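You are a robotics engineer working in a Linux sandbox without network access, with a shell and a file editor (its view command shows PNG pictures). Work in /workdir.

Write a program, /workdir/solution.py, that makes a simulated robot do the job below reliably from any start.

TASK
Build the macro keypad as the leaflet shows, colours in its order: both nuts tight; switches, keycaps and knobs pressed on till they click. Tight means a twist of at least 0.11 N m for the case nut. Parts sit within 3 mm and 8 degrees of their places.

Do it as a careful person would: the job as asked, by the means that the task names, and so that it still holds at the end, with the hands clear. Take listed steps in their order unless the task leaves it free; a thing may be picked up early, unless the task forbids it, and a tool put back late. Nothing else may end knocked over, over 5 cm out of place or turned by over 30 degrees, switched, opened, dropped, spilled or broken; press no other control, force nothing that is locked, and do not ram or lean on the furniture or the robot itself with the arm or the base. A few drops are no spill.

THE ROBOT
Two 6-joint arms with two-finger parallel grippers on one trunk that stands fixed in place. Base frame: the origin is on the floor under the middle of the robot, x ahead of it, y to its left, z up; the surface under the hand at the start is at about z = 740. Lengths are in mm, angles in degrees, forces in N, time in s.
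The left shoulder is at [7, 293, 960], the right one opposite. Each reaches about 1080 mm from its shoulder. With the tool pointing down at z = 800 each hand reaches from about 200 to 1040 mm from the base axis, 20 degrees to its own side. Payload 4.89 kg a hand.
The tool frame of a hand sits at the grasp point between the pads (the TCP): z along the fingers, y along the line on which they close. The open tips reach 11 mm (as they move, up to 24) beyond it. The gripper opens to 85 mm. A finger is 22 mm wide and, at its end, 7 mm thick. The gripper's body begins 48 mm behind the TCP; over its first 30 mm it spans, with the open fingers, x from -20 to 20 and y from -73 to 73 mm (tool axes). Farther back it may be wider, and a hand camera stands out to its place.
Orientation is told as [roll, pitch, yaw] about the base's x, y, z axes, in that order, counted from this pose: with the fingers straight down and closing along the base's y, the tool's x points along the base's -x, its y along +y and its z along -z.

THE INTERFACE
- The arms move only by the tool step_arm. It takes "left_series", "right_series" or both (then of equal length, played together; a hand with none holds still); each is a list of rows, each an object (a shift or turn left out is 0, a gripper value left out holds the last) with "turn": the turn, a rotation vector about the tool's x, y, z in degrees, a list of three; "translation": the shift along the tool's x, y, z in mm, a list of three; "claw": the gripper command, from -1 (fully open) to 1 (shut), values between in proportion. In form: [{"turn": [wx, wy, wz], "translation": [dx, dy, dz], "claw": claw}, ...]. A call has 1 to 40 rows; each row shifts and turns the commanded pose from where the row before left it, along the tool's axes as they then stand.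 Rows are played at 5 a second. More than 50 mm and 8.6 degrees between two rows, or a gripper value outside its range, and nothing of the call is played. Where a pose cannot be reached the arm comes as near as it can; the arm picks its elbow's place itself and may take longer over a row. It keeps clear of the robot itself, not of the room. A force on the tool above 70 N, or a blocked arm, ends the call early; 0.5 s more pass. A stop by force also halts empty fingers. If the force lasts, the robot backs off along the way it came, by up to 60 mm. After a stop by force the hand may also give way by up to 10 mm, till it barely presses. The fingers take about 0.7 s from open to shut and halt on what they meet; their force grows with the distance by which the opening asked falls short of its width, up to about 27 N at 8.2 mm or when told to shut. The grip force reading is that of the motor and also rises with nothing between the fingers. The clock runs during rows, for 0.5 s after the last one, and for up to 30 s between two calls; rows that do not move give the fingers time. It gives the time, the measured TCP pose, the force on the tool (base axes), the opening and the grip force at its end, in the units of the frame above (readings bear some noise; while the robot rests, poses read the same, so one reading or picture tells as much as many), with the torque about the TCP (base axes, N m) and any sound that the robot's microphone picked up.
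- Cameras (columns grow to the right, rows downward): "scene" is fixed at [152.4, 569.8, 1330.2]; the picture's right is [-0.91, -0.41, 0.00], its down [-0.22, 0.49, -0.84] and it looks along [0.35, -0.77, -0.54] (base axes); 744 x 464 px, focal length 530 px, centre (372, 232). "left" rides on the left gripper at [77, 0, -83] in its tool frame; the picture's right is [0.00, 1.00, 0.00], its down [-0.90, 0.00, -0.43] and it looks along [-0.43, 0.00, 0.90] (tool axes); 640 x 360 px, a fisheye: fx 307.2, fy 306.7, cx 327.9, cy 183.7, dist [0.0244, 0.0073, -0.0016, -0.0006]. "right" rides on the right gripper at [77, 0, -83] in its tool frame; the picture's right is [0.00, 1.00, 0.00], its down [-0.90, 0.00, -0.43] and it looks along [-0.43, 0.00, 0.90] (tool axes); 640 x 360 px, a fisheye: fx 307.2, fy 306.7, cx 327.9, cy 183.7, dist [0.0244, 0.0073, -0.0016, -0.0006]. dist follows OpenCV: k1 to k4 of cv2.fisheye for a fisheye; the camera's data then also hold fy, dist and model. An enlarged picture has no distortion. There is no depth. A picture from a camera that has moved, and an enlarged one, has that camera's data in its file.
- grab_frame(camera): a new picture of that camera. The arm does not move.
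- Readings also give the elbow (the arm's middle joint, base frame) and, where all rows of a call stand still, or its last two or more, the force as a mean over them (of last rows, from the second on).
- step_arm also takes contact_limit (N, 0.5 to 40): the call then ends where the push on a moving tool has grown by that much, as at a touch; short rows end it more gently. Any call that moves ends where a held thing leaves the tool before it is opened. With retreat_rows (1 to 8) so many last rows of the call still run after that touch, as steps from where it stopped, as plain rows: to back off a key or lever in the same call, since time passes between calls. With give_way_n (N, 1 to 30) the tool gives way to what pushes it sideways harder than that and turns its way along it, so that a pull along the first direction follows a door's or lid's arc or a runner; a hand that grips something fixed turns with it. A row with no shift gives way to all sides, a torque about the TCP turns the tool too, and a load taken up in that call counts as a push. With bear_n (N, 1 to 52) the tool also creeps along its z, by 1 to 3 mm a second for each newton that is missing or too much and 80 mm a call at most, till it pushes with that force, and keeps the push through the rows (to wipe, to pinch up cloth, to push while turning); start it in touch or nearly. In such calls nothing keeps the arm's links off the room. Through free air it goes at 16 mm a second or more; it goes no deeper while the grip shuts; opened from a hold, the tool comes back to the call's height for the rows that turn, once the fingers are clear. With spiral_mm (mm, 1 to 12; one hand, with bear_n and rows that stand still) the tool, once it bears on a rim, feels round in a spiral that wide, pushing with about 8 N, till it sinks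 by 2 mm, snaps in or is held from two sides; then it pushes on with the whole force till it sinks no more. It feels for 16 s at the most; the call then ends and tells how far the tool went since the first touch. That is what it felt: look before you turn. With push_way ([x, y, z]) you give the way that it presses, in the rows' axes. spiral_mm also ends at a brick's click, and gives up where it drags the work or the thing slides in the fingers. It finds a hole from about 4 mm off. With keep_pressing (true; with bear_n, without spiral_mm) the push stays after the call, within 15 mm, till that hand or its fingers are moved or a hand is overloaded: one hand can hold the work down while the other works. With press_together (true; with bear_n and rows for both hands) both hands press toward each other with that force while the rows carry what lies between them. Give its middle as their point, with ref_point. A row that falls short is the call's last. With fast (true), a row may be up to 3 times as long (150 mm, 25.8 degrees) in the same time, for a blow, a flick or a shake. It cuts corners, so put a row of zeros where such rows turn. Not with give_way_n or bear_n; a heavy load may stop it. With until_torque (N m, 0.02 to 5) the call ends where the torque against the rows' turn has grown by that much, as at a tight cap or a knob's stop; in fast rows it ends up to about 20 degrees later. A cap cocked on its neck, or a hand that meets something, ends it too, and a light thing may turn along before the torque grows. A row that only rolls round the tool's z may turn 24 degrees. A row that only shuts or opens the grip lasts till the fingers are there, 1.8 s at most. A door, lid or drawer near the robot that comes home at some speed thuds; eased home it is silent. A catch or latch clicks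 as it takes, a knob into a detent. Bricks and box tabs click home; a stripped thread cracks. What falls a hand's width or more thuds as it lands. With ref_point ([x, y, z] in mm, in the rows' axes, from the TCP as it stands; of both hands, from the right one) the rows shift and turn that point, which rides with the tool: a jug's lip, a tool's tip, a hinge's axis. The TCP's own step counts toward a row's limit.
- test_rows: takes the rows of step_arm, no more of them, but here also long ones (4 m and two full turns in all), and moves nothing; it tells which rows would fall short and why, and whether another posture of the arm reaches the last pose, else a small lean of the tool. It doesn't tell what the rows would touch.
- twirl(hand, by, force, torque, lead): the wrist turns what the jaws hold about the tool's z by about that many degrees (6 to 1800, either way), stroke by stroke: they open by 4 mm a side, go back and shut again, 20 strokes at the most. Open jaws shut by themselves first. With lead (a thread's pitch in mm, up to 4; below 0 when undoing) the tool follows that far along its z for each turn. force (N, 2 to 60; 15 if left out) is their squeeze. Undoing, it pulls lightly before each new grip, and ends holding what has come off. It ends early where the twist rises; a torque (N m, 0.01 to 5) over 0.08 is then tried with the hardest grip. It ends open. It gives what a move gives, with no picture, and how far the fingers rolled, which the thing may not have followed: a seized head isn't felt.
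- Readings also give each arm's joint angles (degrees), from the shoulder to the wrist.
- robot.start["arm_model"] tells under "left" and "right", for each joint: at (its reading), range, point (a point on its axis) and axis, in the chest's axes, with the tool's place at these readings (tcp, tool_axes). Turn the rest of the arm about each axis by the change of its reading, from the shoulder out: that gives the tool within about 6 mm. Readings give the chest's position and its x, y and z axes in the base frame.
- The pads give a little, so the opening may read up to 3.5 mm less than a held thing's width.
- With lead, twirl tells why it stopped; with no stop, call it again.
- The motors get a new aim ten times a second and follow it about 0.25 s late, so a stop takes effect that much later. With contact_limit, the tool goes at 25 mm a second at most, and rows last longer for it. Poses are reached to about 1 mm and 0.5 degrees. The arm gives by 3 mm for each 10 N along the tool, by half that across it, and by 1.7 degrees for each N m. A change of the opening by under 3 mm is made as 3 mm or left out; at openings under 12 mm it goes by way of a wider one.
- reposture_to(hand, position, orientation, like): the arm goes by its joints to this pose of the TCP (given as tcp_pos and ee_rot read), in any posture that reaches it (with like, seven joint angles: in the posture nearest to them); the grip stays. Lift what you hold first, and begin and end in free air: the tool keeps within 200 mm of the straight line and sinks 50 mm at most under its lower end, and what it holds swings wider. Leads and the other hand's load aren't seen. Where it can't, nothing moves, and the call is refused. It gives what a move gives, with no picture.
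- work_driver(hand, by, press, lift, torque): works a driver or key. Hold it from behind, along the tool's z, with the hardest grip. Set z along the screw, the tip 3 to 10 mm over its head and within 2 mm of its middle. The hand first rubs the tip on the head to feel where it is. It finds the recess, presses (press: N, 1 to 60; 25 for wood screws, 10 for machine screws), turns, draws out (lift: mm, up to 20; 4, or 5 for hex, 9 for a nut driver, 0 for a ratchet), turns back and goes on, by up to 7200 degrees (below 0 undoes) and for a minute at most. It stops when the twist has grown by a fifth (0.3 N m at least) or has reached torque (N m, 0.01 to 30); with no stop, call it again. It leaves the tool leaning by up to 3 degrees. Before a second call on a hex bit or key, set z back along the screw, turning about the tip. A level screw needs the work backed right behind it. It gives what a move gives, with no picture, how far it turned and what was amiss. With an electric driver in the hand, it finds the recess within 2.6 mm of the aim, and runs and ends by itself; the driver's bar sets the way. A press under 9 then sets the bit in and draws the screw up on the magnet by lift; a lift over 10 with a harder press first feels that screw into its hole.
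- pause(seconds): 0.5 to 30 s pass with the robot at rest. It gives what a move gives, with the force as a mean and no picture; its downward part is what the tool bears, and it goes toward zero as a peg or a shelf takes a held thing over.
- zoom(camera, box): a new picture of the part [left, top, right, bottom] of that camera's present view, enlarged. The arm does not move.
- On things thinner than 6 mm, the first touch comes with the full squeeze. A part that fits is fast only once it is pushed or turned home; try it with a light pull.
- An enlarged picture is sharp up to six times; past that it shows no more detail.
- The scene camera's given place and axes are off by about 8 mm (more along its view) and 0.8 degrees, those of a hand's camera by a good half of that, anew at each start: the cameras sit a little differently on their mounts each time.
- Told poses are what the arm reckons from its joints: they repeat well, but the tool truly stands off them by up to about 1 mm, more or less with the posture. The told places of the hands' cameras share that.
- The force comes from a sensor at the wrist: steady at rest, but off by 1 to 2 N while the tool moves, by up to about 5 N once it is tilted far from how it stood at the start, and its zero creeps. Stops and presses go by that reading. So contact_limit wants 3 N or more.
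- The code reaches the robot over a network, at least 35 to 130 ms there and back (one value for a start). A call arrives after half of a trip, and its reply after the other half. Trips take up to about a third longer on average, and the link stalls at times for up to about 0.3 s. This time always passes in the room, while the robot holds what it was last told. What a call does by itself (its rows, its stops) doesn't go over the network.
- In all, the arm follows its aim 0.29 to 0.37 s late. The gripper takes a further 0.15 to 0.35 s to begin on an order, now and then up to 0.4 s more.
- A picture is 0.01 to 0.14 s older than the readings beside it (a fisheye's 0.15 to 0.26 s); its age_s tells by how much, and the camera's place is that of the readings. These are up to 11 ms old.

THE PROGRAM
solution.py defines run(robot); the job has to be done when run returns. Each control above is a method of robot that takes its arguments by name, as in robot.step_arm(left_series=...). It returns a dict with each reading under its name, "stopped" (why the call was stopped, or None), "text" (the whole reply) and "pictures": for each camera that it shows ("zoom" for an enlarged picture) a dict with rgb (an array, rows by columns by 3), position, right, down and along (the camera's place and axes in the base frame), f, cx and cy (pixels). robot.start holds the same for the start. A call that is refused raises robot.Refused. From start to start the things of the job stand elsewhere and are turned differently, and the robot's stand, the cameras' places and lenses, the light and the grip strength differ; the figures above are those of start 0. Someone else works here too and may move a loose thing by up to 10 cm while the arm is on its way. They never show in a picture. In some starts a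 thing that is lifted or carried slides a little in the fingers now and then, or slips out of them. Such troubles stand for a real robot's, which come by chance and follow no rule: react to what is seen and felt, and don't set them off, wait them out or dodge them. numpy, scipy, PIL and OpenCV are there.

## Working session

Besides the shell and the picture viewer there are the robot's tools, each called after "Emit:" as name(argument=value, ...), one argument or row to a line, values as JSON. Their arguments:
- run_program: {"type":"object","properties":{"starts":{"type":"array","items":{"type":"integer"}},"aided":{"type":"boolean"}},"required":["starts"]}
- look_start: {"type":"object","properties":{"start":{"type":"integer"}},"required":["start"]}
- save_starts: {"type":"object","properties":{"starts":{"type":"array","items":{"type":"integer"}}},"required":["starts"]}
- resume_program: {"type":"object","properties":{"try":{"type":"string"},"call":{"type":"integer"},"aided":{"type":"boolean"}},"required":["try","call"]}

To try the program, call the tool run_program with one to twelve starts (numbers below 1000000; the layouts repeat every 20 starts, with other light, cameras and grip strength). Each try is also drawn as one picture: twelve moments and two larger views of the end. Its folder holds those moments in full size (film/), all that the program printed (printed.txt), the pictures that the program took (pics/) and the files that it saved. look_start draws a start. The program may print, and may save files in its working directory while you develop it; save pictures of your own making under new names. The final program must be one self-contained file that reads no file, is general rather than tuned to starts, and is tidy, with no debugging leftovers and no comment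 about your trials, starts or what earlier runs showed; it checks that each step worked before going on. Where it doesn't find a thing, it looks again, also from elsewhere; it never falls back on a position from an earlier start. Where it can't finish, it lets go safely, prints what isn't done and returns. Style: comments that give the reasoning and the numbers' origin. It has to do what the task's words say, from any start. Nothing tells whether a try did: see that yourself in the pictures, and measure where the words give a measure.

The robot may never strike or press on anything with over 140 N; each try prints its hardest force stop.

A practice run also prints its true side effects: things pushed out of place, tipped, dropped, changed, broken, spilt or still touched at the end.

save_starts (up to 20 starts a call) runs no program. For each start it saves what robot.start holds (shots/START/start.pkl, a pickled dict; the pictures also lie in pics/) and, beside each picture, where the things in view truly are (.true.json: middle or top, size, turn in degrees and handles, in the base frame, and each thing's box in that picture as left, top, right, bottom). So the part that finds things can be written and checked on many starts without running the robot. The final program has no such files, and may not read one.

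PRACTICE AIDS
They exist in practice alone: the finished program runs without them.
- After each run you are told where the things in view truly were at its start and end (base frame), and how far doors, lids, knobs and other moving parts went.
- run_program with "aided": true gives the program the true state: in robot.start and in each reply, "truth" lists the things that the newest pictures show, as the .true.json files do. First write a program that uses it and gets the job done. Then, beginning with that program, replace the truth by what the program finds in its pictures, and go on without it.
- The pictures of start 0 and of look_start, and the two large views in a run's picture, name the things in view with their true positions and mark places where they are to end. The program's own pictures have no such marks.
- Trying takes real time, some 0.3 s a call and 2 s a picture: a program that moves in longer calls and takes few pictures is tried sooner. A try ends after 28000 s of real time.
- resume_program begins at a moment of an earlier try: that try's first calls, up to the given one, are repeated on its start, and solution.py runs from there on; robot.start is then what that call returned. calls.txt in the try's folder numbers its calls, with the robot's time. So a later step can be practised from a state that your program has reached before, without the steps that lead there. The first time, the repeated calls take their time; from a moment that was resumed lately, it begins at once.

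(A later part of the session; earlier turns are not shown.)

```bash
cd /workdir; cat src/10_geometry.py src/20_vision.py
```

```text
# ---------------------------------------------------------------------------------------------
# Geometry. Lengths in mm, angles in degrees.
# ---------------------------------------------------------------------------------------------

X, Y, Z = np.eye(3)
DOWN = np.diag([-1.0, 1.0, -1.0])  # the tool's axes at roll = pitch = yaw = 0


def unit(v):
    return v / (np.linalg.norm(v, axis=-1, keepdims=True) + 1e-12)


def turn(vector):
    """Rotation matrix of a rotation vector in degrees."""
    return Rotation.from_rotvec(vector, degrees=True).as_matrix()


def turn_vector(matrix):
    return Rotation.from_matrix(matrix).as_rotvec(degrees=True)


def angle(a, b):
    return float(np.degrees(np.arctan2(np.linalg.norm(np.cross(a, b)), a @ b)))


def turn_onto(a, b):
    """The shortest rotation that takes direction a to direction b."""
    return turn(unit(np.cross(a, b)) * angle(a, b))


def wrap(degrees, period=360):
    return (degrees + period / 2) % period - period / 2


def cheapest(options, extra):
    """Of (cost, option) pairs the cheapest, once extra(option) is added to each, and its cost."""
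    best, least = None, np.inf
    for cost, option in sorted(options, key=lambda pair: pair[0]):
        if cost >= least:
            break
        cost += extra(option)
        if cost < least:
            best, least = option, cost
    return best, least


class Pose:
    """A frame: its origin p, and its axes as the columns of R."""

    def __init__(self, p=(0, 0, 0), R=np.eye(3)):
        self.p, self.R = np.array(p, float), np.array(R, float)

    def __call__(self, points):
        return np.asarray(points, float) @ self.R.T + self.p

    def __mul__(self, other):
        return Pose(self(other.p), self.R @ other.R)

    def inverse(self):
        return Pose(-self.R.T @ self.p, self.R.T)

    def shifted(self, by):
        return Pose(self.p + by, self.R)

    def back(self, by):
        """Drawn back along its own z."""
        return self.shifted(-by * self.R[:, 2])

    def turned(self, rotation, about):
        return Pose(about + rotation @ (self.p - about), rotation @ self.R)

    @property
    def tilt(self):
        return angle(self.R[:, 2], Z)

    @property
    def yaw(self):
        return float(np.degrees(np.arctan2(self.R[1, 0] - self.R[0, 1], self.R[0, 0] + self.R[1, 1])))


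def rectangle(a, b, z, radius=0.05, at=(0, 0), corner_points=4):
    """Level outline with half sizes a and b and rounded corners."""
    quarter = np.repeat(np.arange(4), corner_points)
    t = np.radians(90 * quarter + np.tile(np.linspace(0, 90, corner_points), 4))
    x = (a - radius) * np.array([1, -1, -1, 1])[quarter] + radius * np.cos(t)
    y = (b - radius) * np.array([1, 1, -1, -1])[quarter] + radius * np.sin(t)
    return np.c_[at[0] + x, at[1] + y, np.full(len(t), z)]


def box(x, y, z):
    """All points with these coordinates."""
    return np.array(list(itertools.product(x, y, z)), float)


def circle(radius, z, at=(0, 0)):
    t = np.radians(np.arange(0, 360, 15))
    return np.c_[at[0] + radius * np.cos(t), at[1] + radius * np.sin(t), np.full(len(t), z)]


def block(a, b, bottom, top, bevel, radius=None, at=(0, 0)):
    radius = radius or bevel
    inner = max(radius - bevel, 0.05)
    return [rectangle(a - bevel, b - bevel, bottom, inner, at), rectangle(a, b, bottom + bevel, radius, at),
            rectangle(a, b, top - bevel, radius, at), rectangle(a - bevel, b - bevel, top, inner, at)]


def rod(radius, bottom, top, at=(0, 0), bevel=0.0):
    return [circle(radius, bottom, at), circle(radius, top - bevel, at), circle(radius - bevel, top, at)]


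def along(loop, step):
    """Evenly spaced points on a closed line, and the line's direction at each."""
    legs = np.roll(loop, -1, 0) - loop
    lengths = np.linalg.norm(legs, axis=1)
    ends = np.r_[0, np.cumsum(lengths)]
    count = max(8, int(ends[-1] / step))
    at = (np.arange(count) + 0.5) * ends[-1] / count
    k = np.searchsorted(ends, at) - 1
    return loop[k] + legs[k] * ((at - ends[k]) / lengths[k])[:, None], unit(legs[k])


class Shape:
    """A thing's form: convex solids, and marks (closed lines such as the rims of holes).

    The solids give the outlines. They also block fingers and sight, unless `walls` are given
    for that, as for a hollow thing.
    """

    def __init__(self, solids, marks=(), step=1.0, walls=None):
        self.step = step  # spacing of the points that are compared with a picture
        self.marks = list(marks)
        self.mark_points = [along(loop, step) for loop in marks]
        self.solids = [np.vstack(solid) for solid in solids]
        self.walls = [np.vstack(wall) for wall in walls or solids]
        self.faces = [np.unique(ConvexHull(wall).equations.round(3), axis=0) for wall in self.walls]
        self.points = np.vstack(self.solids)
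        self.middle = (self.points.min(0) + self.points.max(0)) / 2
        self.radius = np.linalg.norm(self.points - self.middle, axis=1).max()

    def cloud(self):
        """Points all over the surface: 3 mm apart on a small wall, 7 mm on a large one."""
        points = []
        for wall in self.walls:
            spacing = 3 if np.ptp(wall, axis=0).max() < 45 else 7
            lines = np.vstack([np.linspace(a, b, 2 + int(np.linalg.norm(b - a) / spacing))
                               for face in wall[ConvexHull(wall).simplices] for a, b in zip(face, np.roll(face, 1, 0))])
            lines = np.vstack([wall, lines])
            points.append(lines[np.unique(np.round(lines / spacing), axis=0, return_index=True)[1]])
        return np.vstack(points)

    def distance(self, pose, points, limit):
        """From the nearest of the points to the surface, up to a limit; negative inside."""
        points = pose.inverse()(points[np.linalg.norm(points - pose(self.middle), axis=1) < self.radius + abs(limit)])
        for wall, f in zip(self.walls, self.faces) if len(points) else ():
            near = points[((points > wall.min(0) - limit) & (points < wall.max(0) + limit)).all(1)]
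            limit = (near @ f[:, :3].T + f[:, 3]).max(1).min(initial=limit)
        return limit

    def hides(self, points, eye, grow=-0.15):
        """Which points can't be seen from the eye. Shrunk a little, it doesn't hide its own skin."""
        rays = unit(eye - points)
        hidden = np.zeros(len(points), bool)
        for wall, f in zip(self.walls, self.faces):
            middle = wall.mean(0)
            near = (np.linalg.norm(np.cross(middle - points, rays), axis=1)
                    < np.linalg.norm(wall - middle, axis=1).max() + 2) & ~hidden
            height = points[near] @ f[:, :3].T + f[:, 3] - grow
            slope = rays[near] @ f[:, :3].T
            cross = -height / np.where(np.abs(slope) < 1e-9, 1e-9, slope)
            enter = np.maximum(np.where(slope < 0, cross, 0).max(1), 0)
            hidden[near] = np.where(slope >= 0, cross, 1e9).min(1) - enter > 0.4
        return hidden

    def edges(self, pose, view):
        """Points on the outlines and marks that the shape turns to the view, and their directions."""
        lines = list(self.mark_points)
        for solid in self.solids:
            outline = cv2.convexHull(view.project(pose(solid)).astype(np.float32), returnPoints=False)
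            lines.append(along(solid[outline[:, 0]], self.step))
        points, directions = (np.vstack(column) for column in zip(*lines))
        seen = ~self.hides(points, pose.inverse()(view.camera.p))
        return pose(points[seen]), directions[seen] @ pose.R.T

    def resting(self, R, middle, floor):
        """The pose with these axes, its middle over the given point and its foot on the floor."""
        p = np.r_[middle[:2], 0] - R @ self.middle
        p[2] = floor - (self.points @ R[2]).min()
        return Pose(p, R)


# ---------------------------------------------------------------------------------------------
# Vision. A thing is found by laying its known edges over the edges in the pictures: `scan`
# tries all places and turns coarsely, `refine` then fits the pose to a fraction of a pixel.
# ---------------------------------------------------------------------------------------------

def sample(image, uv):
    return cv2.remap(image, uv[..., 0].astype(np.float32), uv[..., 1].astype(np.float32),
                     cv2.INTER_LINEAR, borderMode=cv2.BORDER_REPLICATE)


class View:
    """A pinhole picture with its camera's pose, and the (shape, pose) pairs that block its sight."""

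    def __init__(self, rgb, f, centre, camera, blockers=()):
        self.rgb, self.f, self.centre, self.camera = rgb, f, np.array(centre, float), camera
        self.blockers = list(blockers)
        self.tones = {}

    def project(self, points):
        q = (points - self.camera.p) @ self.camera.R
        return self.centre + self.f * q[..., :2] / np.maximum(q[..., 2:], 1)

    def ground(self, uv, z):
        """Where the rays through these pixels reach height z."""
        rays = np.insert((np.asarray(uv, float) - self.centre) / self.f, 2, 1, axis=-1) @ self.camera.R.T
        return self.camera.p + rays * (z - self.camera.p[2]) / rays[..., 2:]

    def scale(self, point):
        """Pixels per mm at a point."""
        return self.f / max(1.0, (point - self.camera.p) @ self.camera.R[:, 2])

    def shows(self, points):
        uv = self.project(points)
        seen = ((uv > 3) & (uv < np.array(self.rgb.shape[1::-1]) - 4)).all(1)
        for shape, pose in self.blockers:
            inverse = pose.inverse()
            seen[seen] = ~shape.hides(inverse(points[seen]), inverse(self.camera.p), 0.4)
        return seen

    def tone(self, blur):
        """The root of the colours, which evens out the contrast of dark and bright edges."""
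        blur = round(max(blur, 1.0) * 2) / 2
        tone = self.tones.pop(blur, None)
        if tone is None:
            tone = cv2.GaussianBlur(np.sqrt(self.rgb.astype(np.float32) + 4), (0, 0), blur)
        if len(self.tones) > 1:  # each takes 5 MB, so only the last two are kept
            del self.tones[next(iter(self.tones))]
        self.tones[blur] = tone
        return tone

    def behind(self, shape, pose):
        """The same view with one more thing that blocks it."""
        view = copy.copy(self)
        view.blockers = self.blockers + [(shape, pose)]
        return view

    def outline(self, points):
        return cv2.convexHull(np.round(np.clip(self.project(points), -1e4, 1e4)).astype(np.int32))

    def cover(self, shape, pose, grow=0.0):
        """The pixels that a shape covers, grown (or shrunk) by so many mm."""
        mask = np.zeros(self.rgb.shape[:2], np.uint8)
        for solid in shape.solids:
            cv2.fillConvexPoly(mask, self.outline(pose(solid)), 1)
        size = 2 * min(40, round(abs(grow) * self.scale(pose(shape.middle)))) + 1
        return (cv2.dilate if grow > 0 else cv2.erode)(mask, np.ones((size, size), np.uint8)) > 0

    def normals(self, points, directions):
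        uv = self.project(points)
        tangent = unit(self.project(points + 0.1 * directions) - uv)
        return uv, np.c_[tangent[:, 1], -tangent[:, 0]]


class Overhead(View):
    """Views redrawn as one picture with x to the right and y up, px pixels per mm at height z.

    A single view keeps its camera's place, so that upright sides still show as they did.
    `grain` holds each pixel's edge as strength * (cos, sin) of twice its direction.
    """

    def __init__(self, views, middle, half, z, px):
        width, height = np.round(2 * px * np.broadcast_to(half, 2)).astype(int)
        eye = views[0].camera.p if len(views) == 1 else np.r_[middle[:2], 2e4]
        centre = np.array([width, height]) / 2 + px * (eye[:2] - middle[:2]) * [1, -1]
        super().__init__(None, px * (eye[2] - z), centre, Pose(eye, np.diag([1, -1, -1])))
        self.z, self.px = z, px
        points = self.ground(np.stack(np.meshgrid(np.arange(width), np.arange(height)), -1), z)
        total, weights = np.zeros((height, width, 5), np.float32), np.zeros((height, width), np.float32)
        for view in views:
            clear = np.pad(np.ones(np.array(view.rgb.shape[:2]) - 8, np.uint8), 4)
            for shape, pose in view.blockers:
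                clear[view.cover(shape, pose, 1.5)] = 0
            uv = view.project(points)
            clear = sample(clear, uv)
            left, top, columns, rows = cv2.boundingRect(clear)
            if min(columns, rows) < 2:
                continue
            part = np.s_[top:top + rows, left:left + columns]
            tone = sample(view.tone(0.6 * view.scale(np.r_[middle[:2], z]) / px), uv[part])
            dy, dx = np.gradient(tone, axis=(0, 1))
            grain = np.stack([(dx * dx - dy * dy).sum(2), (2 * dx * dy).sum(2)], -1)
            grain /= np.linalg.norm(grain, axis=2, keepdims=True) + 0.03  # well above the noise
            weight = clear[part] * unit(view.camera.p - points[part])[..., 2] ** 30  # the steepest look wins
            total[part] += weight[..., None] * np.concatenate([tone ** 2 - 4, grain], -1)
            weights[part] += weight
        total /= weights[..., None] + 1e-30
        self.rgb, self.grain, self.clear = total[..., :3], total[..., 3:], weights > 0

    def match(self, shape, pose, reach, paint=None):
        """How well the shape fits at each shift up to `reach` mm (one figure, or x and y).

        `paint` is a picture of how well each pixel's colour suits the shape, from 0 to 1.
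        """
        uv, normal = self.normals(*shape.edges(pose, self))
        corner = np.floor(uv.min(0)).astype(int) - 4
        size = np.ceil(uv.max(0)).astype(int) + 5 - corner
        column, row = (np.round(uv).astype(int) - corner).T
        layers = self.grain if paint is None else np.dstack([self.grain, np.float32(paint)])
        pattern = np.zeros((size[1], size[0], layers.shape[2]), np.float32)
        np.add.at(pattern, (row, column, 0), (normal[:, 0] ** 2 - normal[:, 1] ** 2) / len(uv))
        np.add.at(pattern, (row, column, 1), 2 * normal[:, 0] * normal[:, 1] / len(uv))
        if paint is not None:  # the colour should be inside the outline, and a true hue not around it
            inside = cv2.fillConvexPoly(np.zeros(pattern.shape[:2]), cv2.convexHull(np.c_[column, row]), 1)
            around = cv2.dilate(inside, np.ones((7, 7))) - inside
            pattern[..., 2] = inside / inside.sum() - around / around.sum() * (shape.hue is not None)
        margin = np.round(np.broadcast_to(reach, 2) * self.px).astype(int)
        window = cv2.warpAffine(layers, np.c_[np.eye(2), margin - corner], tuple(int(n) for n in size + 2 * margin))
        return cv2.matchTemplate(window, pattern, cv2.TM_CCORR)


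def scan(shape, poses, tops, reach, paint=None):
    """Slides each of the poses over overhead pictures; gives (score, pose), the best first."""
    results = []
    for pose in poses:
        scores = np.mean([top.match(shape, pose, reach, paint) for top in tops], axis=0)
        _, score, _, where = cv2.minMaxLoc(scores)
        shift = (where - np.array(scores.shape[::-1]) // 2) * [1, -1] / tops[0].px
        results.append((score, pose.shifted(np.r_[shift, 0])))
    return sorted(results, key=lambda result: -result[0])


def peak_of(curves, index):
    """A parabola through each curve at its index: the top's offset, the height, and if it is a top."""
    a, b, c = (curves[np.arange(len(index)), index + k] for k in (-1, 0, 1))
    return np.clip((a - c) / (2 * (a - 2 * b + c) - 1e-9), -0.5, 0.5), b, (b >= a) & (b >= c)


def nearest_edges(view, points, directions, reach):
    """For each model point: how far off (mm) the picture's edge is, which way, and its strength."""
    uv, normal = view.normals(points, directions)
    px = view.scale(points.mean(0))
    span = max(2.0, reach * px)
    step = max(0.5, span / 12)
    k = np.arange(-span - step, span + 1.5 * step, step)
    profile = sample(view.tone(max(0.1 * px, span / 8)), uv[:, None] + normal[:, None] * k[:, None])
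    slope = np.linalg.norm(profile[:, 2:] - profile[:, :-2], axis=2) / (2 * step)
    peak = (slope[:, 1:-1] >= slope[:, :-2]) & (slope[:, 1:-1] > slope[:, 2:])
    merit = peak * np.sqrt(slope[:, 1:-1]) * np.exp(-(k[2:-2] / span) ** 2)
    best = np.argmax(merit, 1) + 1
    offset, height, _ = peak_of(slope, best)
    return (k[best + 1] + step * offset) / px, normal, height * px * (merit.max(1) > 0)


# How far a first guess may be off: x, y, z (mm) and turns about them (degrees).
FLAT = (10, 10, 0, 0, 0, 20)
FREE = (10, 10, 10, 20, 20, 20)


def refine(shape, pose, views, freedom=FLAT, reaches=(2, 1.2, 0.7, 0.5), axes=np.eye(3)):
    """Fits a pose to the views. Gives it with the share of the shape's edges that were met."""
    prior = np.diag(1 / (np.r_[freedom[:3], np.radians(freedom[3:])] + 1e-5) ** 2)
    moved, quality = np.zeros(6), 0.0
    for reach in reaches:
        middle, rows = pose(shape.middle), []
        for view in views:
            points, directions = shape.edges(pose, view)
            seen = view.shows(points)
            if seen.sum() < 8:
                continue
            points = points[seen]
            offset, normal, strength = nearest_edges(view, points, directions[seen], reach)
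            q = (points - view.camera.p) @ view.camera.R
            pull = np.c_[normal, -(normal * q[:, :2]).sum(1) / q[:, 2]] @ view.camera.R.T
            pull *= view.f / q[:, 2:] / view.scale(points.mean(0))
            slack = np.full(len(points), max(0.25, 0.8 / view.scale(points.mean(0))))
            rows.append(np.c_[pull @ axes, np.cross(points - middle, pull) @ axes,
                              offset, strength / (strength + 0.5), slack])
        if not rows:
            return pose, 0.0
        rows = np.vstack(rows)
        J, offset, trust, slack = rows[:, :6], rows[:, 6], rows[:, 7], rows[:, 8]
        step = np.zeros(6)
        for _ in range(5):
            # Neighbouring points err alike, so together they count as no more than 20.
            weight = trust / (1 + ((offset - J @ step) / (reach / 3)) ** 2) / slack ** 2 * min(1, 20 / len(rows))
            step = np.linalg.solve(J.T @ (weight[:, None] * J) + prior, J.T @ (weight * offset) - prior @ moved)
        moved += step
        pose = pose.turned(turn(np.degrees(axes @ step[3:])), middle).shifted(axes @ step[:3])
        quality = float(np.mean(trust * np.exp(-0.5 * ((offset - J @ step) / slack) ** 2)))
    return pose, quality
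```

```bash
cd /workdir; cat src/30_things.py src/35_finding.py
```

```text
# ---------------------------------------------------------------------------------------------
# The things of the job. Sizes were measured in enlarged pictures. Each frame has its origin
# under the middle of the thing, z up and y along its length, as it stands in the keypad.
# ---------------------------------------------------------------------------------------------

TABLE_Z = 740.2
MAT_Z = 748.2

# Places in the case's frame. The studs stand off the middle line, so board and plate are keyed.
STUDS = [(8, 108), (8, -108)]
SHAFTS = [(0, -46), (0, -77)]
KEYS = [(0, 80 - 19.05 * k) for k in range(6)]  # the usual key pitch, from the end without knobs
POCKETS = {"weight": (0, 45), "battery": (0, -45)}
POCKET_Z, BOARD_Z, PLATE_Z, RIM_Z, PLATE_TOP, STUD_TOP, SHAFT_TOP = 5.2, 15.4, 17.0, 20.3, 25.0, 33.2, 36.4

# Hues after white balance.
CAP_HUES = {"red": 3, "orange": 26, "yellow": 51, "green": 129, "blue": 221, "white": None}


class Kind(Shape):
    """A shape with what else is known of such things.

    period: the turn about z after which it is the same again (0 if it is round).
    tilts: the tilts at which it can lie still on a flat floor.
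    """

    def __init__(self, name, solids, marks=(), step=1.0, walls=None, period=360, tilts=(0,), hue=None):
        super().__init__(solids, marks, step, walls)
        self.name, self.period, self.tilts, self.hue = name, period, tilts, hue


def pin(bottom, top, at=(0, 0)):
    """A stud or a shaft: 6 mm thick, with a chamfer."""
    return [circle(3, bottom, at), circle(3, top - 2, at), circle(2.1, top, at)]


STUD_RODS = [pin(BOARD_Z, STUD_TOP, at) for at in STUDS]
PINS = Kind("pins", STUD_RODS + [pin(PLATE_TOP, SHAFT_TOP, at) for at in SHAFTS])  # all that passes the plate
SHAFT = Kind("shaft", [pin(PLATE_TOP - 1, SHAFT_TOP)], [circle(2.1, SHAFT_TOP)], step=0.5)
CASE = Kind("case", [[rectangle(27.6, 125.5, 0, 3), rectangle(30.7, 128.6, 18.6, 4.5), rectangle(29.7, 127.6, RIM_Z, 4)]]
            + STUD_RODS,
            [rectangle(22.6, 120.6, RIM_Z), rectangle(15.5, 28.5, BOARD_Z, at=POCKETS["weight"]),
             rectangle(16.5, 23.5, BOARD_Z, at=POCKETS["battery"])], step=2, hue=222,
            walls=[block(27, 125, 0, BOARD_Z - 2.5, 1)] + STUD_RODS  # a low floor, so that the pockets show
            + [[rectangle(2.5, 125.5, 0, at=(25.1 * s, 0)), rectangle(4, 128, 20.2, at=(26.6 * s, 0))] for s in (1, -1)]
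            + [[rectangle(27.6, 2.5, 0, at=(0, 123 * s)), rectangle(30, 4, 20.2, at=(0, 124.6 * s))] for s in (1, -1)])
BOARD = Kind("board", [block(22, 120, 0, 1.6, 0.1, 1.5)]
             + [rod(r, 1.6, top, at, 0.6) for at in SHAFTS for r, top in ((6, 8.6), (3, 20.6))],
             [circle(3.3, 1.6, at) for at in STUDS] + [rectangle(7, 7, 1.6, at=at) for at in KEYS],
             step=1.5, hue=136)
PLATE = Kind("plate", [block(22, 120, 0, 8, 0.5, 1.5)],
             [rectangle(21.75, 119.75, 7.85)] + [circle(3.3, 8, at) for at in STUDS] + [circle(7.1, 8, at) for at in SHAFTS]
             + [rectangle(7.05, 7.05, 8, at=at) for at in KEYS], step=1.5,
             walls=[[box((7.05 * s, 22 * s), (-120, 120), (0, 8))] for s in (1, -1)]  # the last two key holes are open
             + [[box((-8, 8), ends, (0, 8))] for ends in ((-120, -22.3), (-8.2, -3.25), (10.85, 120))])
PLATE_HOLES = Kind("holes", [rod(1, 0, 8)], PLATE.marks[1:], step=1.5)
STUD_HOLES = Kind("holes", [rod(0.1, 0, 0.1)], [circle(3.3, z, at) for at in STUDS for z in (0, 8)], step=0.7)
PLATE_FLIP = Pose((0, 0, 8), turn(Y * 180))  # upside down it is the same, but for the stud holes
WEIGHT = Kind("weight", [block(15, 28, 0, 10, 0.6)], [rectangle(14.7, 27.7, 9.8)], step=1.5, period=180, hue=44)
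BATTERY = Kind("battery", [block(16, 23, 0, 10, 0.8)], [rectangle(15.6, 22.6, 9.7)], step=1.5, hue=165)
NUT = Kind("nut", [rod(6.8, 0, 6), [circle(8.5, 5.8), circle(8.9, 6.5), circle(8.9, 15.2), circle(8.2, 16)]],
           [circle(3.35, 16), circle(3.35, 0)], period=0, tilts=(0, 90, 180))
SWITCH = Kind("switch", [[rectangle(5.9, 5.9, 0)] + [rectangle(6.9, 6.9, z, 1, corner_points=2) for z in (1, 8)],
                         block(7.8, 7.8, 8, 9, 0.2, 0.8), block(7, 7, 8.4, 14, 0.6, 1.4),
                         block(3.5, 3.5, 13.9, 14.1, 0.05), rod(2, 14, 18)], step=0.8, period=90, tilts=(0, 80, 100, 140))
SWITCH_COLOURS = [(30, 30, 30)] * 2 + [(200, 200, 200)] + [(170, 50, 50)] * 2  # of its solids
CAP = Kind("cap", [[rectangle(9, 9, 0, 1.4), rectangle(9, 9, 6, 1.6), rectangle(7, 7, 12, 1.7)]],
           [rectangle(3.3, 3.3, 0, 0.5), rectangle(9, 9, 0, 1.4), rectangle(7, 7, 12, 1.7)], period=90, tilts=(0, 90, 108, 180))
KNOB = Kind("knob", [[circle(9.7, 0), circle(9.75, 14), circle(7.5, 16.3), circle(4.5, 18.1), circle(1, 18.9)]],
            [circle(3.7, 0), circle(9.7, 0), circle(9.75, 14)], period=0, tilts=(0, 90, 180))
MAT = Kind("mat", [block(144, 329, 0, 8, 0.5, 8)], step=6, period=180)
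# The leaflet leans back by 30 degrees from its foot, which lies on the frame's y axis.
LEAFLET = Kind("leaflet", [[rectangle(150, 210, 0, at=(150, 0)), rectangle(2, 210, 260, at=(152, 0))]], step=4)
SMALL = (NUT, SWITCH, CAP, KNOB)


class Thing:
    def __init__(self, kind, pose, colour=None):
        self.kind, self.pose, self.colour = kind, pose, colour

    @property
    def middle(self):
        return self.pose(self.kind.middle)

    def __str__(self):
        return f"{self.colour} cap" if self.colour else self.kind.name


def combined(things):
    """One shape, in the frame of the first thing, for things that are put together."""
    frame = things[0].pose.inverse()
    solids, marks, walls = ([(frame * thing.pose)(points) for thing in things for points in getattr(thing.kind, part)]
                            for part in ("solids", "marks", "walls"))
    return Kind("keypad", [[solid] for solid in solids], marks, 1.5, [[wall] for wall in walls], hue=CASE.hue)


class Trouble(Exception):
    """A step didn't work; the text says what was seen or felt."""


# ---------------------------------------------------------------------------------------------
# Finding and telling apart the things in pictures.
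# ---------------------------------------------------------------------------------------------

def hsv(rgb):
    """Hue in degrees, saturation from 0 to 1 and brightness of each pixel."""
    pixels = cv2.cvtColor(np.float32(rgb).reshape(1, -1, 3), cv2.COLOR_RGB2HSV)
    return np.moveaxis(pixels.reshape(np.shape(rgb)), -1, 0)


def coloured(rgb, least):
    """Pixels with at least that saturation.

    The warm light turns shadows brown, and the white balance turns glare pale blue: neither counts.
    """
    hue, saturation, value = hsv(rgb)
    brown = (np.abs(wrap(hue - 28)) < 25) & (saturation < 0.55) & (saturation * value < 40)
    return (saturation > least) & ~brown & (value * (1 - saturation) < 200)


def paint_of(kind, rgb):
    """How well each pixel's colour suits a kind, from 0 to 1."""
    if kind is PLATE:  # it mirrors any shade of grey, but has nearly the same edges as the green board in the blue case
        return 1 - paint_of(BOARD, rgb) - paint_of(CASE, rgb)
    if kind.hue is None:
        return None
    hue, _, value = hsv(rgb)
    match = np.exp(-(wrap(hue - kind.hue) / 22) ** 2) * coloured(rgb, 0.14)
    return np.maximum(match, value > 225) if kind is WEIGHT else match  # polished brass may glare white


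def pixels_of(kind, pose, views, around=False):
    """The colours in which the views show a thing, or the ground around it."""
    colours = [np.zeros((1, 3))]
    for view in views:
        mask = view.cover(kind, pose, 7) & ~view.cover(kind, pose, 2) if around else view.cover(kind, pose, -1)
        for shape, place in view.blockers if mask.any() else ():
            mask &= ~view.cover(shape, place)
        colours.append(view.rgb[mask])
    return np.vstack(colours)


def find_large(kind, views, middle, floor, reach, yaws=None, freedom=FLAT):
    """The best fit of a large, roughly level thing within reach of a point, and its quality."""
    long = kind.radius > 100
    z = floor + (0 if kind is LEAFLET else kind.solids[0][:, 2].max())
    top = Overhead(views, middle, np.add(reach, min(kind.radius, 130)), z, 0.4 if long else 0.7)
    ends = (0, 180) if yaws is None and long else (0,)
    if yaws is None:
        yaws = np.arange(0, 180, 2.5 if long else 6)  # steps of about 3 mm at the thing's ends
    poses = [Pose([*middle[:2], floor], turn(Z * yaw)) for yaw in yaws]
    rough = scan(kind, poses, [top], reach, paint_of(kind, top.rgb))[0][1]
    # Seen from straight above a thing has no sides, so the true views have the last word.
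    views = [view for view in views if view.shows(kind.edges(rough, view)[0]).mean() > 0.15]
    tops = [Overhead([view], rough.p, kind.radius + 15, z, 0.7) for view in views]
    fits = [(rough, 0.0)]
    for end in ends if views else ():
        poses = [rough * Pose(R=turn(Z * (end + step * 120 / kind.radius))) for step in (-1, 0, 1)]
        fits.append(refine(kind, scan(kind, poses, tops, 12)[0][1], views, freedom, (3, 2, 1.5, 1)))
    return max(fits, key=lambda fit: fit[1])


def find_holes(views, middle, reach):
    """A first guess at the plate, whose outline is too like the edges of mat and case for a wide search."""
    top = Overhead(views, middle, np.add(reach, 60), middle[2] + 8, 0.7)
    poses = [Pose(middle, turn(Z * yaw)) for yaw in range(0, 360, 4)]
    return scan(PLATE_HOLES, poses, [top], reach, paint_of(PLATE, top.rgb))[0][1]


def propped_poses(kind, level):
    """Poses over a level one, for a large part that lies on something, leans on it or stands on edge."""
    slants = range(-48, 49, 12)
    if kind.radius > 100:  # with one end on a shaft, it rises by 8 degrees
        turns = list(itertools.product((0, 180), slants, (0, -4, 4)))
    else:
        turns = [(0, slant, 0) for slant in slants] + [(0, 0, slant) for slant in slants if slant]
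    for end, roll, pitch in turns + list(itertools.product((0, 180), (-90, -68, 68, 90), [0])):
        R = level.R @ turn(Z * end) @ turn(Y * roll) @ turn(X * pitch)
        for foot in range(0, 41 if abs(roll) < 50 else 9, 8):
            yield kind.resting(R, level(kind.middle), TABLE_Z + foot)


def looks_right(kind, pose, views):
    """Whether a large part shows its colour, for other things' edges may pass for its outline."""
    inside, around = (paint_of(kind, pixels_of(kind, pose, views, around)).mean() for around in (False, True))
    if kind is PLATE:  # a sixth of it is holes
        return inside > 0.5 and refine(PLATE_HOLES, pose, views, (0.5, 0.5, 0, 0, 0, 0.2), (1,))[1] > 0.25
    return inside - around > 0.25


def fit_large(kind, pose, views, floors):
    """How a large part lies near a pose, flat or propped up, and the quality (0 if it isn't that part)."""
    views = [view for view in views if view.shows(kind.edges(pose, view)[0]).mean() > 0.15]
    if not views:
        return pose, 0.0
    if pose.tilt > 90 and kind is PLATE:
        pose = pose * PLATE_FLIP
    reaches = (3, 2, 1.2, 0.7, 0.5)
    fits = [refine(kind, find_large(kind, views, pose(kind.middle), floor, 15)[0], views, FLAT, reaches)
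            for floor in floors]
    level = Pose(pose(kind.middle) - kind.middle, turn(Z * pose.yaw))
    tops = [Overhead([view], pose.p, kind.radius + 15, pose(kind.middle)[2], 0.7) for view in views]
    for start in [pose] + [start for _, start in scan(kind, propped_poses(kind, level), tops, 20)[:4]]:
        propped, quality = refine(kind, start, views, FREE, (5,) + reaches)
        if propped.tilt > 3 or np.abs(propped.p[2] - floors).min() > 3:  # else it lies flat, within what views can tell
            fits.append((propped, quality - 0.1))  # more freedom always fits better
    fits.sort(key=lambda fit: -fit[1])
    pose, quality = next((fit for fit in fits if looks_right(kind, fit[0], views)), (pose, 0.0))
    if kind is PLATE:
        up, down = (refine(STUD_HOLES, way, views, (0.5, 0.5, 0, 0, 0, 0.2), (1,))[1] for way in (pose, pose * PLATE_FLIP))
        pose = pose * PLATE_FLIP if down > up + 0.05 else pose
    if kind is BATTERY:  # as in the leaflet, the longer line of its label belongs on the far side
        line = box(np.arange(2, 8, 0.3), np.r_[-17:-11.5:0.3, 12:17.3:0.3], [10])
        ink = [sum(sample(view.tone(1), view.project(pose(line * [side, 1, 1]))[:, None])[..., 0].std() for view in views)
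               for side in (1, -1)]
        pose = pose * Pose(R=turn(Z * 180 * (ink[1] > ink[0])))
    return pose, quality


def fit_keypad(shape, pose, views, near):
    """The keypad's pose near a point, and the quality. Its many parallel edges want a scan first."""
    tops = [Overhead([view], near, 90, pose.p[2] + PLATE_TOP, 2.0) for view in views]
    return max((refine(shape, start, views, FLAT, reaches) for start in (pose, scan(shape, [pose], tops, 6)[0][1])
                for reaches in ((0.7, 0.5, 0.5), (1.5, 1, 0.7, 0.5))), key=lambda fit: fit[1])


def small_spots(top):
    """Where edges close round something of about 18 mm across, the clearest first."""
    y, x = np.mgrid[-16:17, -16:17] / top.px
    r = np.hypot(x, y) + 1e-9
    ring = np.exp(-((r - 9) / 3.5) ** 2)
    ring /= ring.sum() * r ** 2
    score = (cv2.filter2D(top.grain[..., 0], -1, ring * (x * x - y * y))
             + cv2.filter2D(top.grain[..., 1], -1, ring * 2 * x * y))
    # A whole outline scores 0.4 to 0.9; one corner of something larger about 0.3.
    rows, columns = np.nonzero((score > 0.33) & (score == cv2.dilate(score, np.ones((25, 25)))) & top.clear)
    order = np.argsort(-score[rows, columns])
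    return top.ground(np.c_[columns, rows][order], top.z)


def likely_kinds(top, spot):
    """The small kinds that the colours at a spot allow, each with a bonus for its score."""
    rows, columns = np.indices(top.clear.shape)
    u, v = top.project(spot)
    distance = np.where(top.clear, np.hypot(columns - u, rows - v) / top.px, 99)
    inner, outer = distance < 6.5, (distance > 14) & (distance < 22)
    if inner.sum() < 20 or outer.sum() < 20:
        return {}
    hue, saturation, value = hsv(top.rgb)
    around = np.median(value[outer])
    vivid = (saturation > 0.3) & (value > 0.3 * around)
    darkest, middle, brightest = np.percentile(value[inner], [5, 50, 95])
    red = (vivid & (np.abs(wrap(hue)) < 14))[distance < 10].mean()
    if 0.008 < red < 0.4:  # the red stem is a small part of a switch
        return {SWITCH: 0.2}
    if middle < 0.4 * around:
        return {KNOB: 0, SWITCH: -0.2}
    if middle < 0.8 * around and darkest < 0.25 * around and vivid[inner].mean() < 0.3:  # a knob's flat end shines
        return {KNOB: -0.1, NUT: 0, SWITCH: -0.2}
    even = 0.5 * (darkest / brightest - 0.55)  # a cap is of one shade; a nut has a bore and gleams
    if vivid[inner].mean() < 0.6:
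        dull = 0.3 * (middle < 1.03 * np.percentile(value[outer], 80))  # the white cap outshines the mat
        return {CAP: even - dull, NUT: -even, SWITCH: -0.2 - even}
    return {CAP: even, NUT: -even} if 20 < np.median(hue[inner]) < 65 else {CAP: 0.1}


def colour_name(rgb):
    if not coloured(rgb, 0.25):
        return "white"
    return min((name for name in CAP_HUES if name != "white"), key=lambda name: abs(wrap(hsv(rgb)[0] - CAP_HUES[name])))


def cap_colour(pose, views):
    """As it shows in the best light, for the hand's shadow falls on it in some views."""
    return colour_name(max((np.median(pixels_of(CAP, pose, [view]), axis=0) for view in views), key=sum))


def leaflet_colours(leaflet, view):
    """The caps' colours in the leaflet's picture "from above", from the end without knobs.

    It is at the sheet's lower right, with the knobs 22 mm apart and the keys 13.8 mm apart.
    """
    up, right = np.mgrid[30:61, 0:181]
    sheet = leaflet(np.stack([0.5 * up, -right, 0.866 * up], -1))
    picture = cv2.blur(sample(view.rgb, view.project(sheet)), (7, 7))
    value = picture.max(2)
    column, row = cv2.minMaxLoc(value[5:-5, 118:148] + value[5:-5, 140:170])[2]  # where both knobs are black
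    return [colour_name(picture[5 + row, round(118 + column - 91.5 + 13.8 * k)]) for k in range(6)]


def lying_poses(kind, spot, floor):
    """For each way in which a small part can lie flat: its poses, ten degrees of turn apart."""
    for tilt in kind.tilts:
        period = kind.period if tilt in (0, 180) else 360
        yield [kind.resting(turn(Z * yaw) @ turn(Y * tilt), spot, floor) for yaw in range(0, period or 1, 10)]


def leaning_poses(kind, spot, floors):
    """For each of a few slants: the poses of a small part that leans on something."""
    floors = floors if len(floors) > 2 else [min(floors)]  # at the mat's edge its foot is on the table
    for tilt in (22, 45, 65, 120, 140, 160):
        yield [kind.resting(turn(Z * way) @ turn(Y * tilt) @ turn(Z * spin), spot, floor)
               for way in range(0, 360, 30) for spin in range(0, kind.period or 1, 22) for floor in floors]


def switch_colours_met(pose, views):
    """How well a switch's black, white and red are met, up to 1. Its edges alone are ambiguous."""
    scores = []
    for view in views:
        eye = pose.inverse()(view.camera.p)
        drawn = np.zeros(view.rgb.shape, np.uint8)
        for solid, colour in sorted(zip(SWITCH.solids, SWITCH_COLOURS), key=lambda pair: -abs(pair[0][:, 2].mean() - eye[2])):
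            cv2.fillConvexPoly(drawn, view.outline(pose(solid)), colour)
        a, b = (np.append(np.sqrt(np.float32(image[drawn[..., 0] > 0])), 0) for image in (drawn, view.rgb))
        scores.append(unit(a - a.mean()) @ unit(b - b.mean()))
    return np.mean(scores)


def knob_end_missed(pose, views):
    """How far the views speak against the end that a knob turns to them, up to 1.

    Black as it is, its bore is 3 to 10 times darker than the face around it, while the dome gleams.
    """
    doubts = []
    for view in views:
        dome = unit(pose.inverse()(view.camera.p))[2]
        rings = (pose(np.vstack([circle(r, 16 * (dome > 0)) for r in radii])) for radii in ((5.5, 7), (1.5, 2.7)))
        face, bore = (np.percentile(sample(view.rgb, view.project(ring)[:, None]).mean(2), 25) + 1 for ring in rings)
        doubts.append(dome ** 3 * np.clip(np.log(face / bore / 1.8), -1, 1))
    return max(0, np.mean(doubts))


def fit_small(kind, views, spot, floors, closely=False):
    """How a small part lies at a spot, and a score (over 1 if it is there).

    Only close views from two sides can show that it leans.
    """
    def fit(start, freedom, reaches):
        pose, quality = refine(kind, start, views, freedom, reaches)
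        if kind is SWITCH:
            quality += switch_colours_met(pose, views) - 0.7
        elif kind is KNOB:
            quality -= 0.5 * knob_end_missed(pose, views)
        return pose, scan(kind, [pose], tops, 0)[0][0] + quality

    tops = [Overhead([view], spot, 30, spot[2], 2.0 if closely else 1.5) for view in views]
    reaches = (1.5, 1, 0.7, 0.5) if closely else (1.5, 1)
    fits = [fit(scan(kind, poses, tops, 7)[0][1], FLAT, reaches)
            for floor in floors for poses in lying_poses(kind, spot, floor)]
    fits = [(pose, score - 0.06 * (pose.tilt > 1)) for pose, score in fits]  # most parts stand upright
    if closely:
        rough = [scan(kind, poses, tops, 6)[0] for poses in leaning_poses(kind, spot, floors)]
        for start, _ in sorted(fits, key=lambda fit: -fit[1])[:2] + [(pose, 0) for _, pose in rough]:
            pose, score = fit(start, FREE, (3, 2) + reaches)
            foot = pose(kind.points)[:, 2].min()
            floor = min(floors, key=lambda z: abs(z - foot))
            flat = min(kind.tilts, key=lambda tilt: abs(tilt - pose.tilt))
            if abs(flat - pose.tilt) < 9 and abs(foot - floor) < 3:  # within what two views can tell
                R = turn(unit(np.cross(Z, pose.R[:, 2])) * (flat - pose.tilt)) @ pose.R
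                pose = refine(kind, kind.resting(R, pose(kind.middle), floor), views, FLAT, reaches)[0]
            # More freedom always fits better, and a part rarely floats.
            fits.append((pose, score - 0.12 - min(0.2, 0.03 * max(0, abs(foot - floor) - 1.5))))
    return max(fits, key=lambda fit: fit[1])
```

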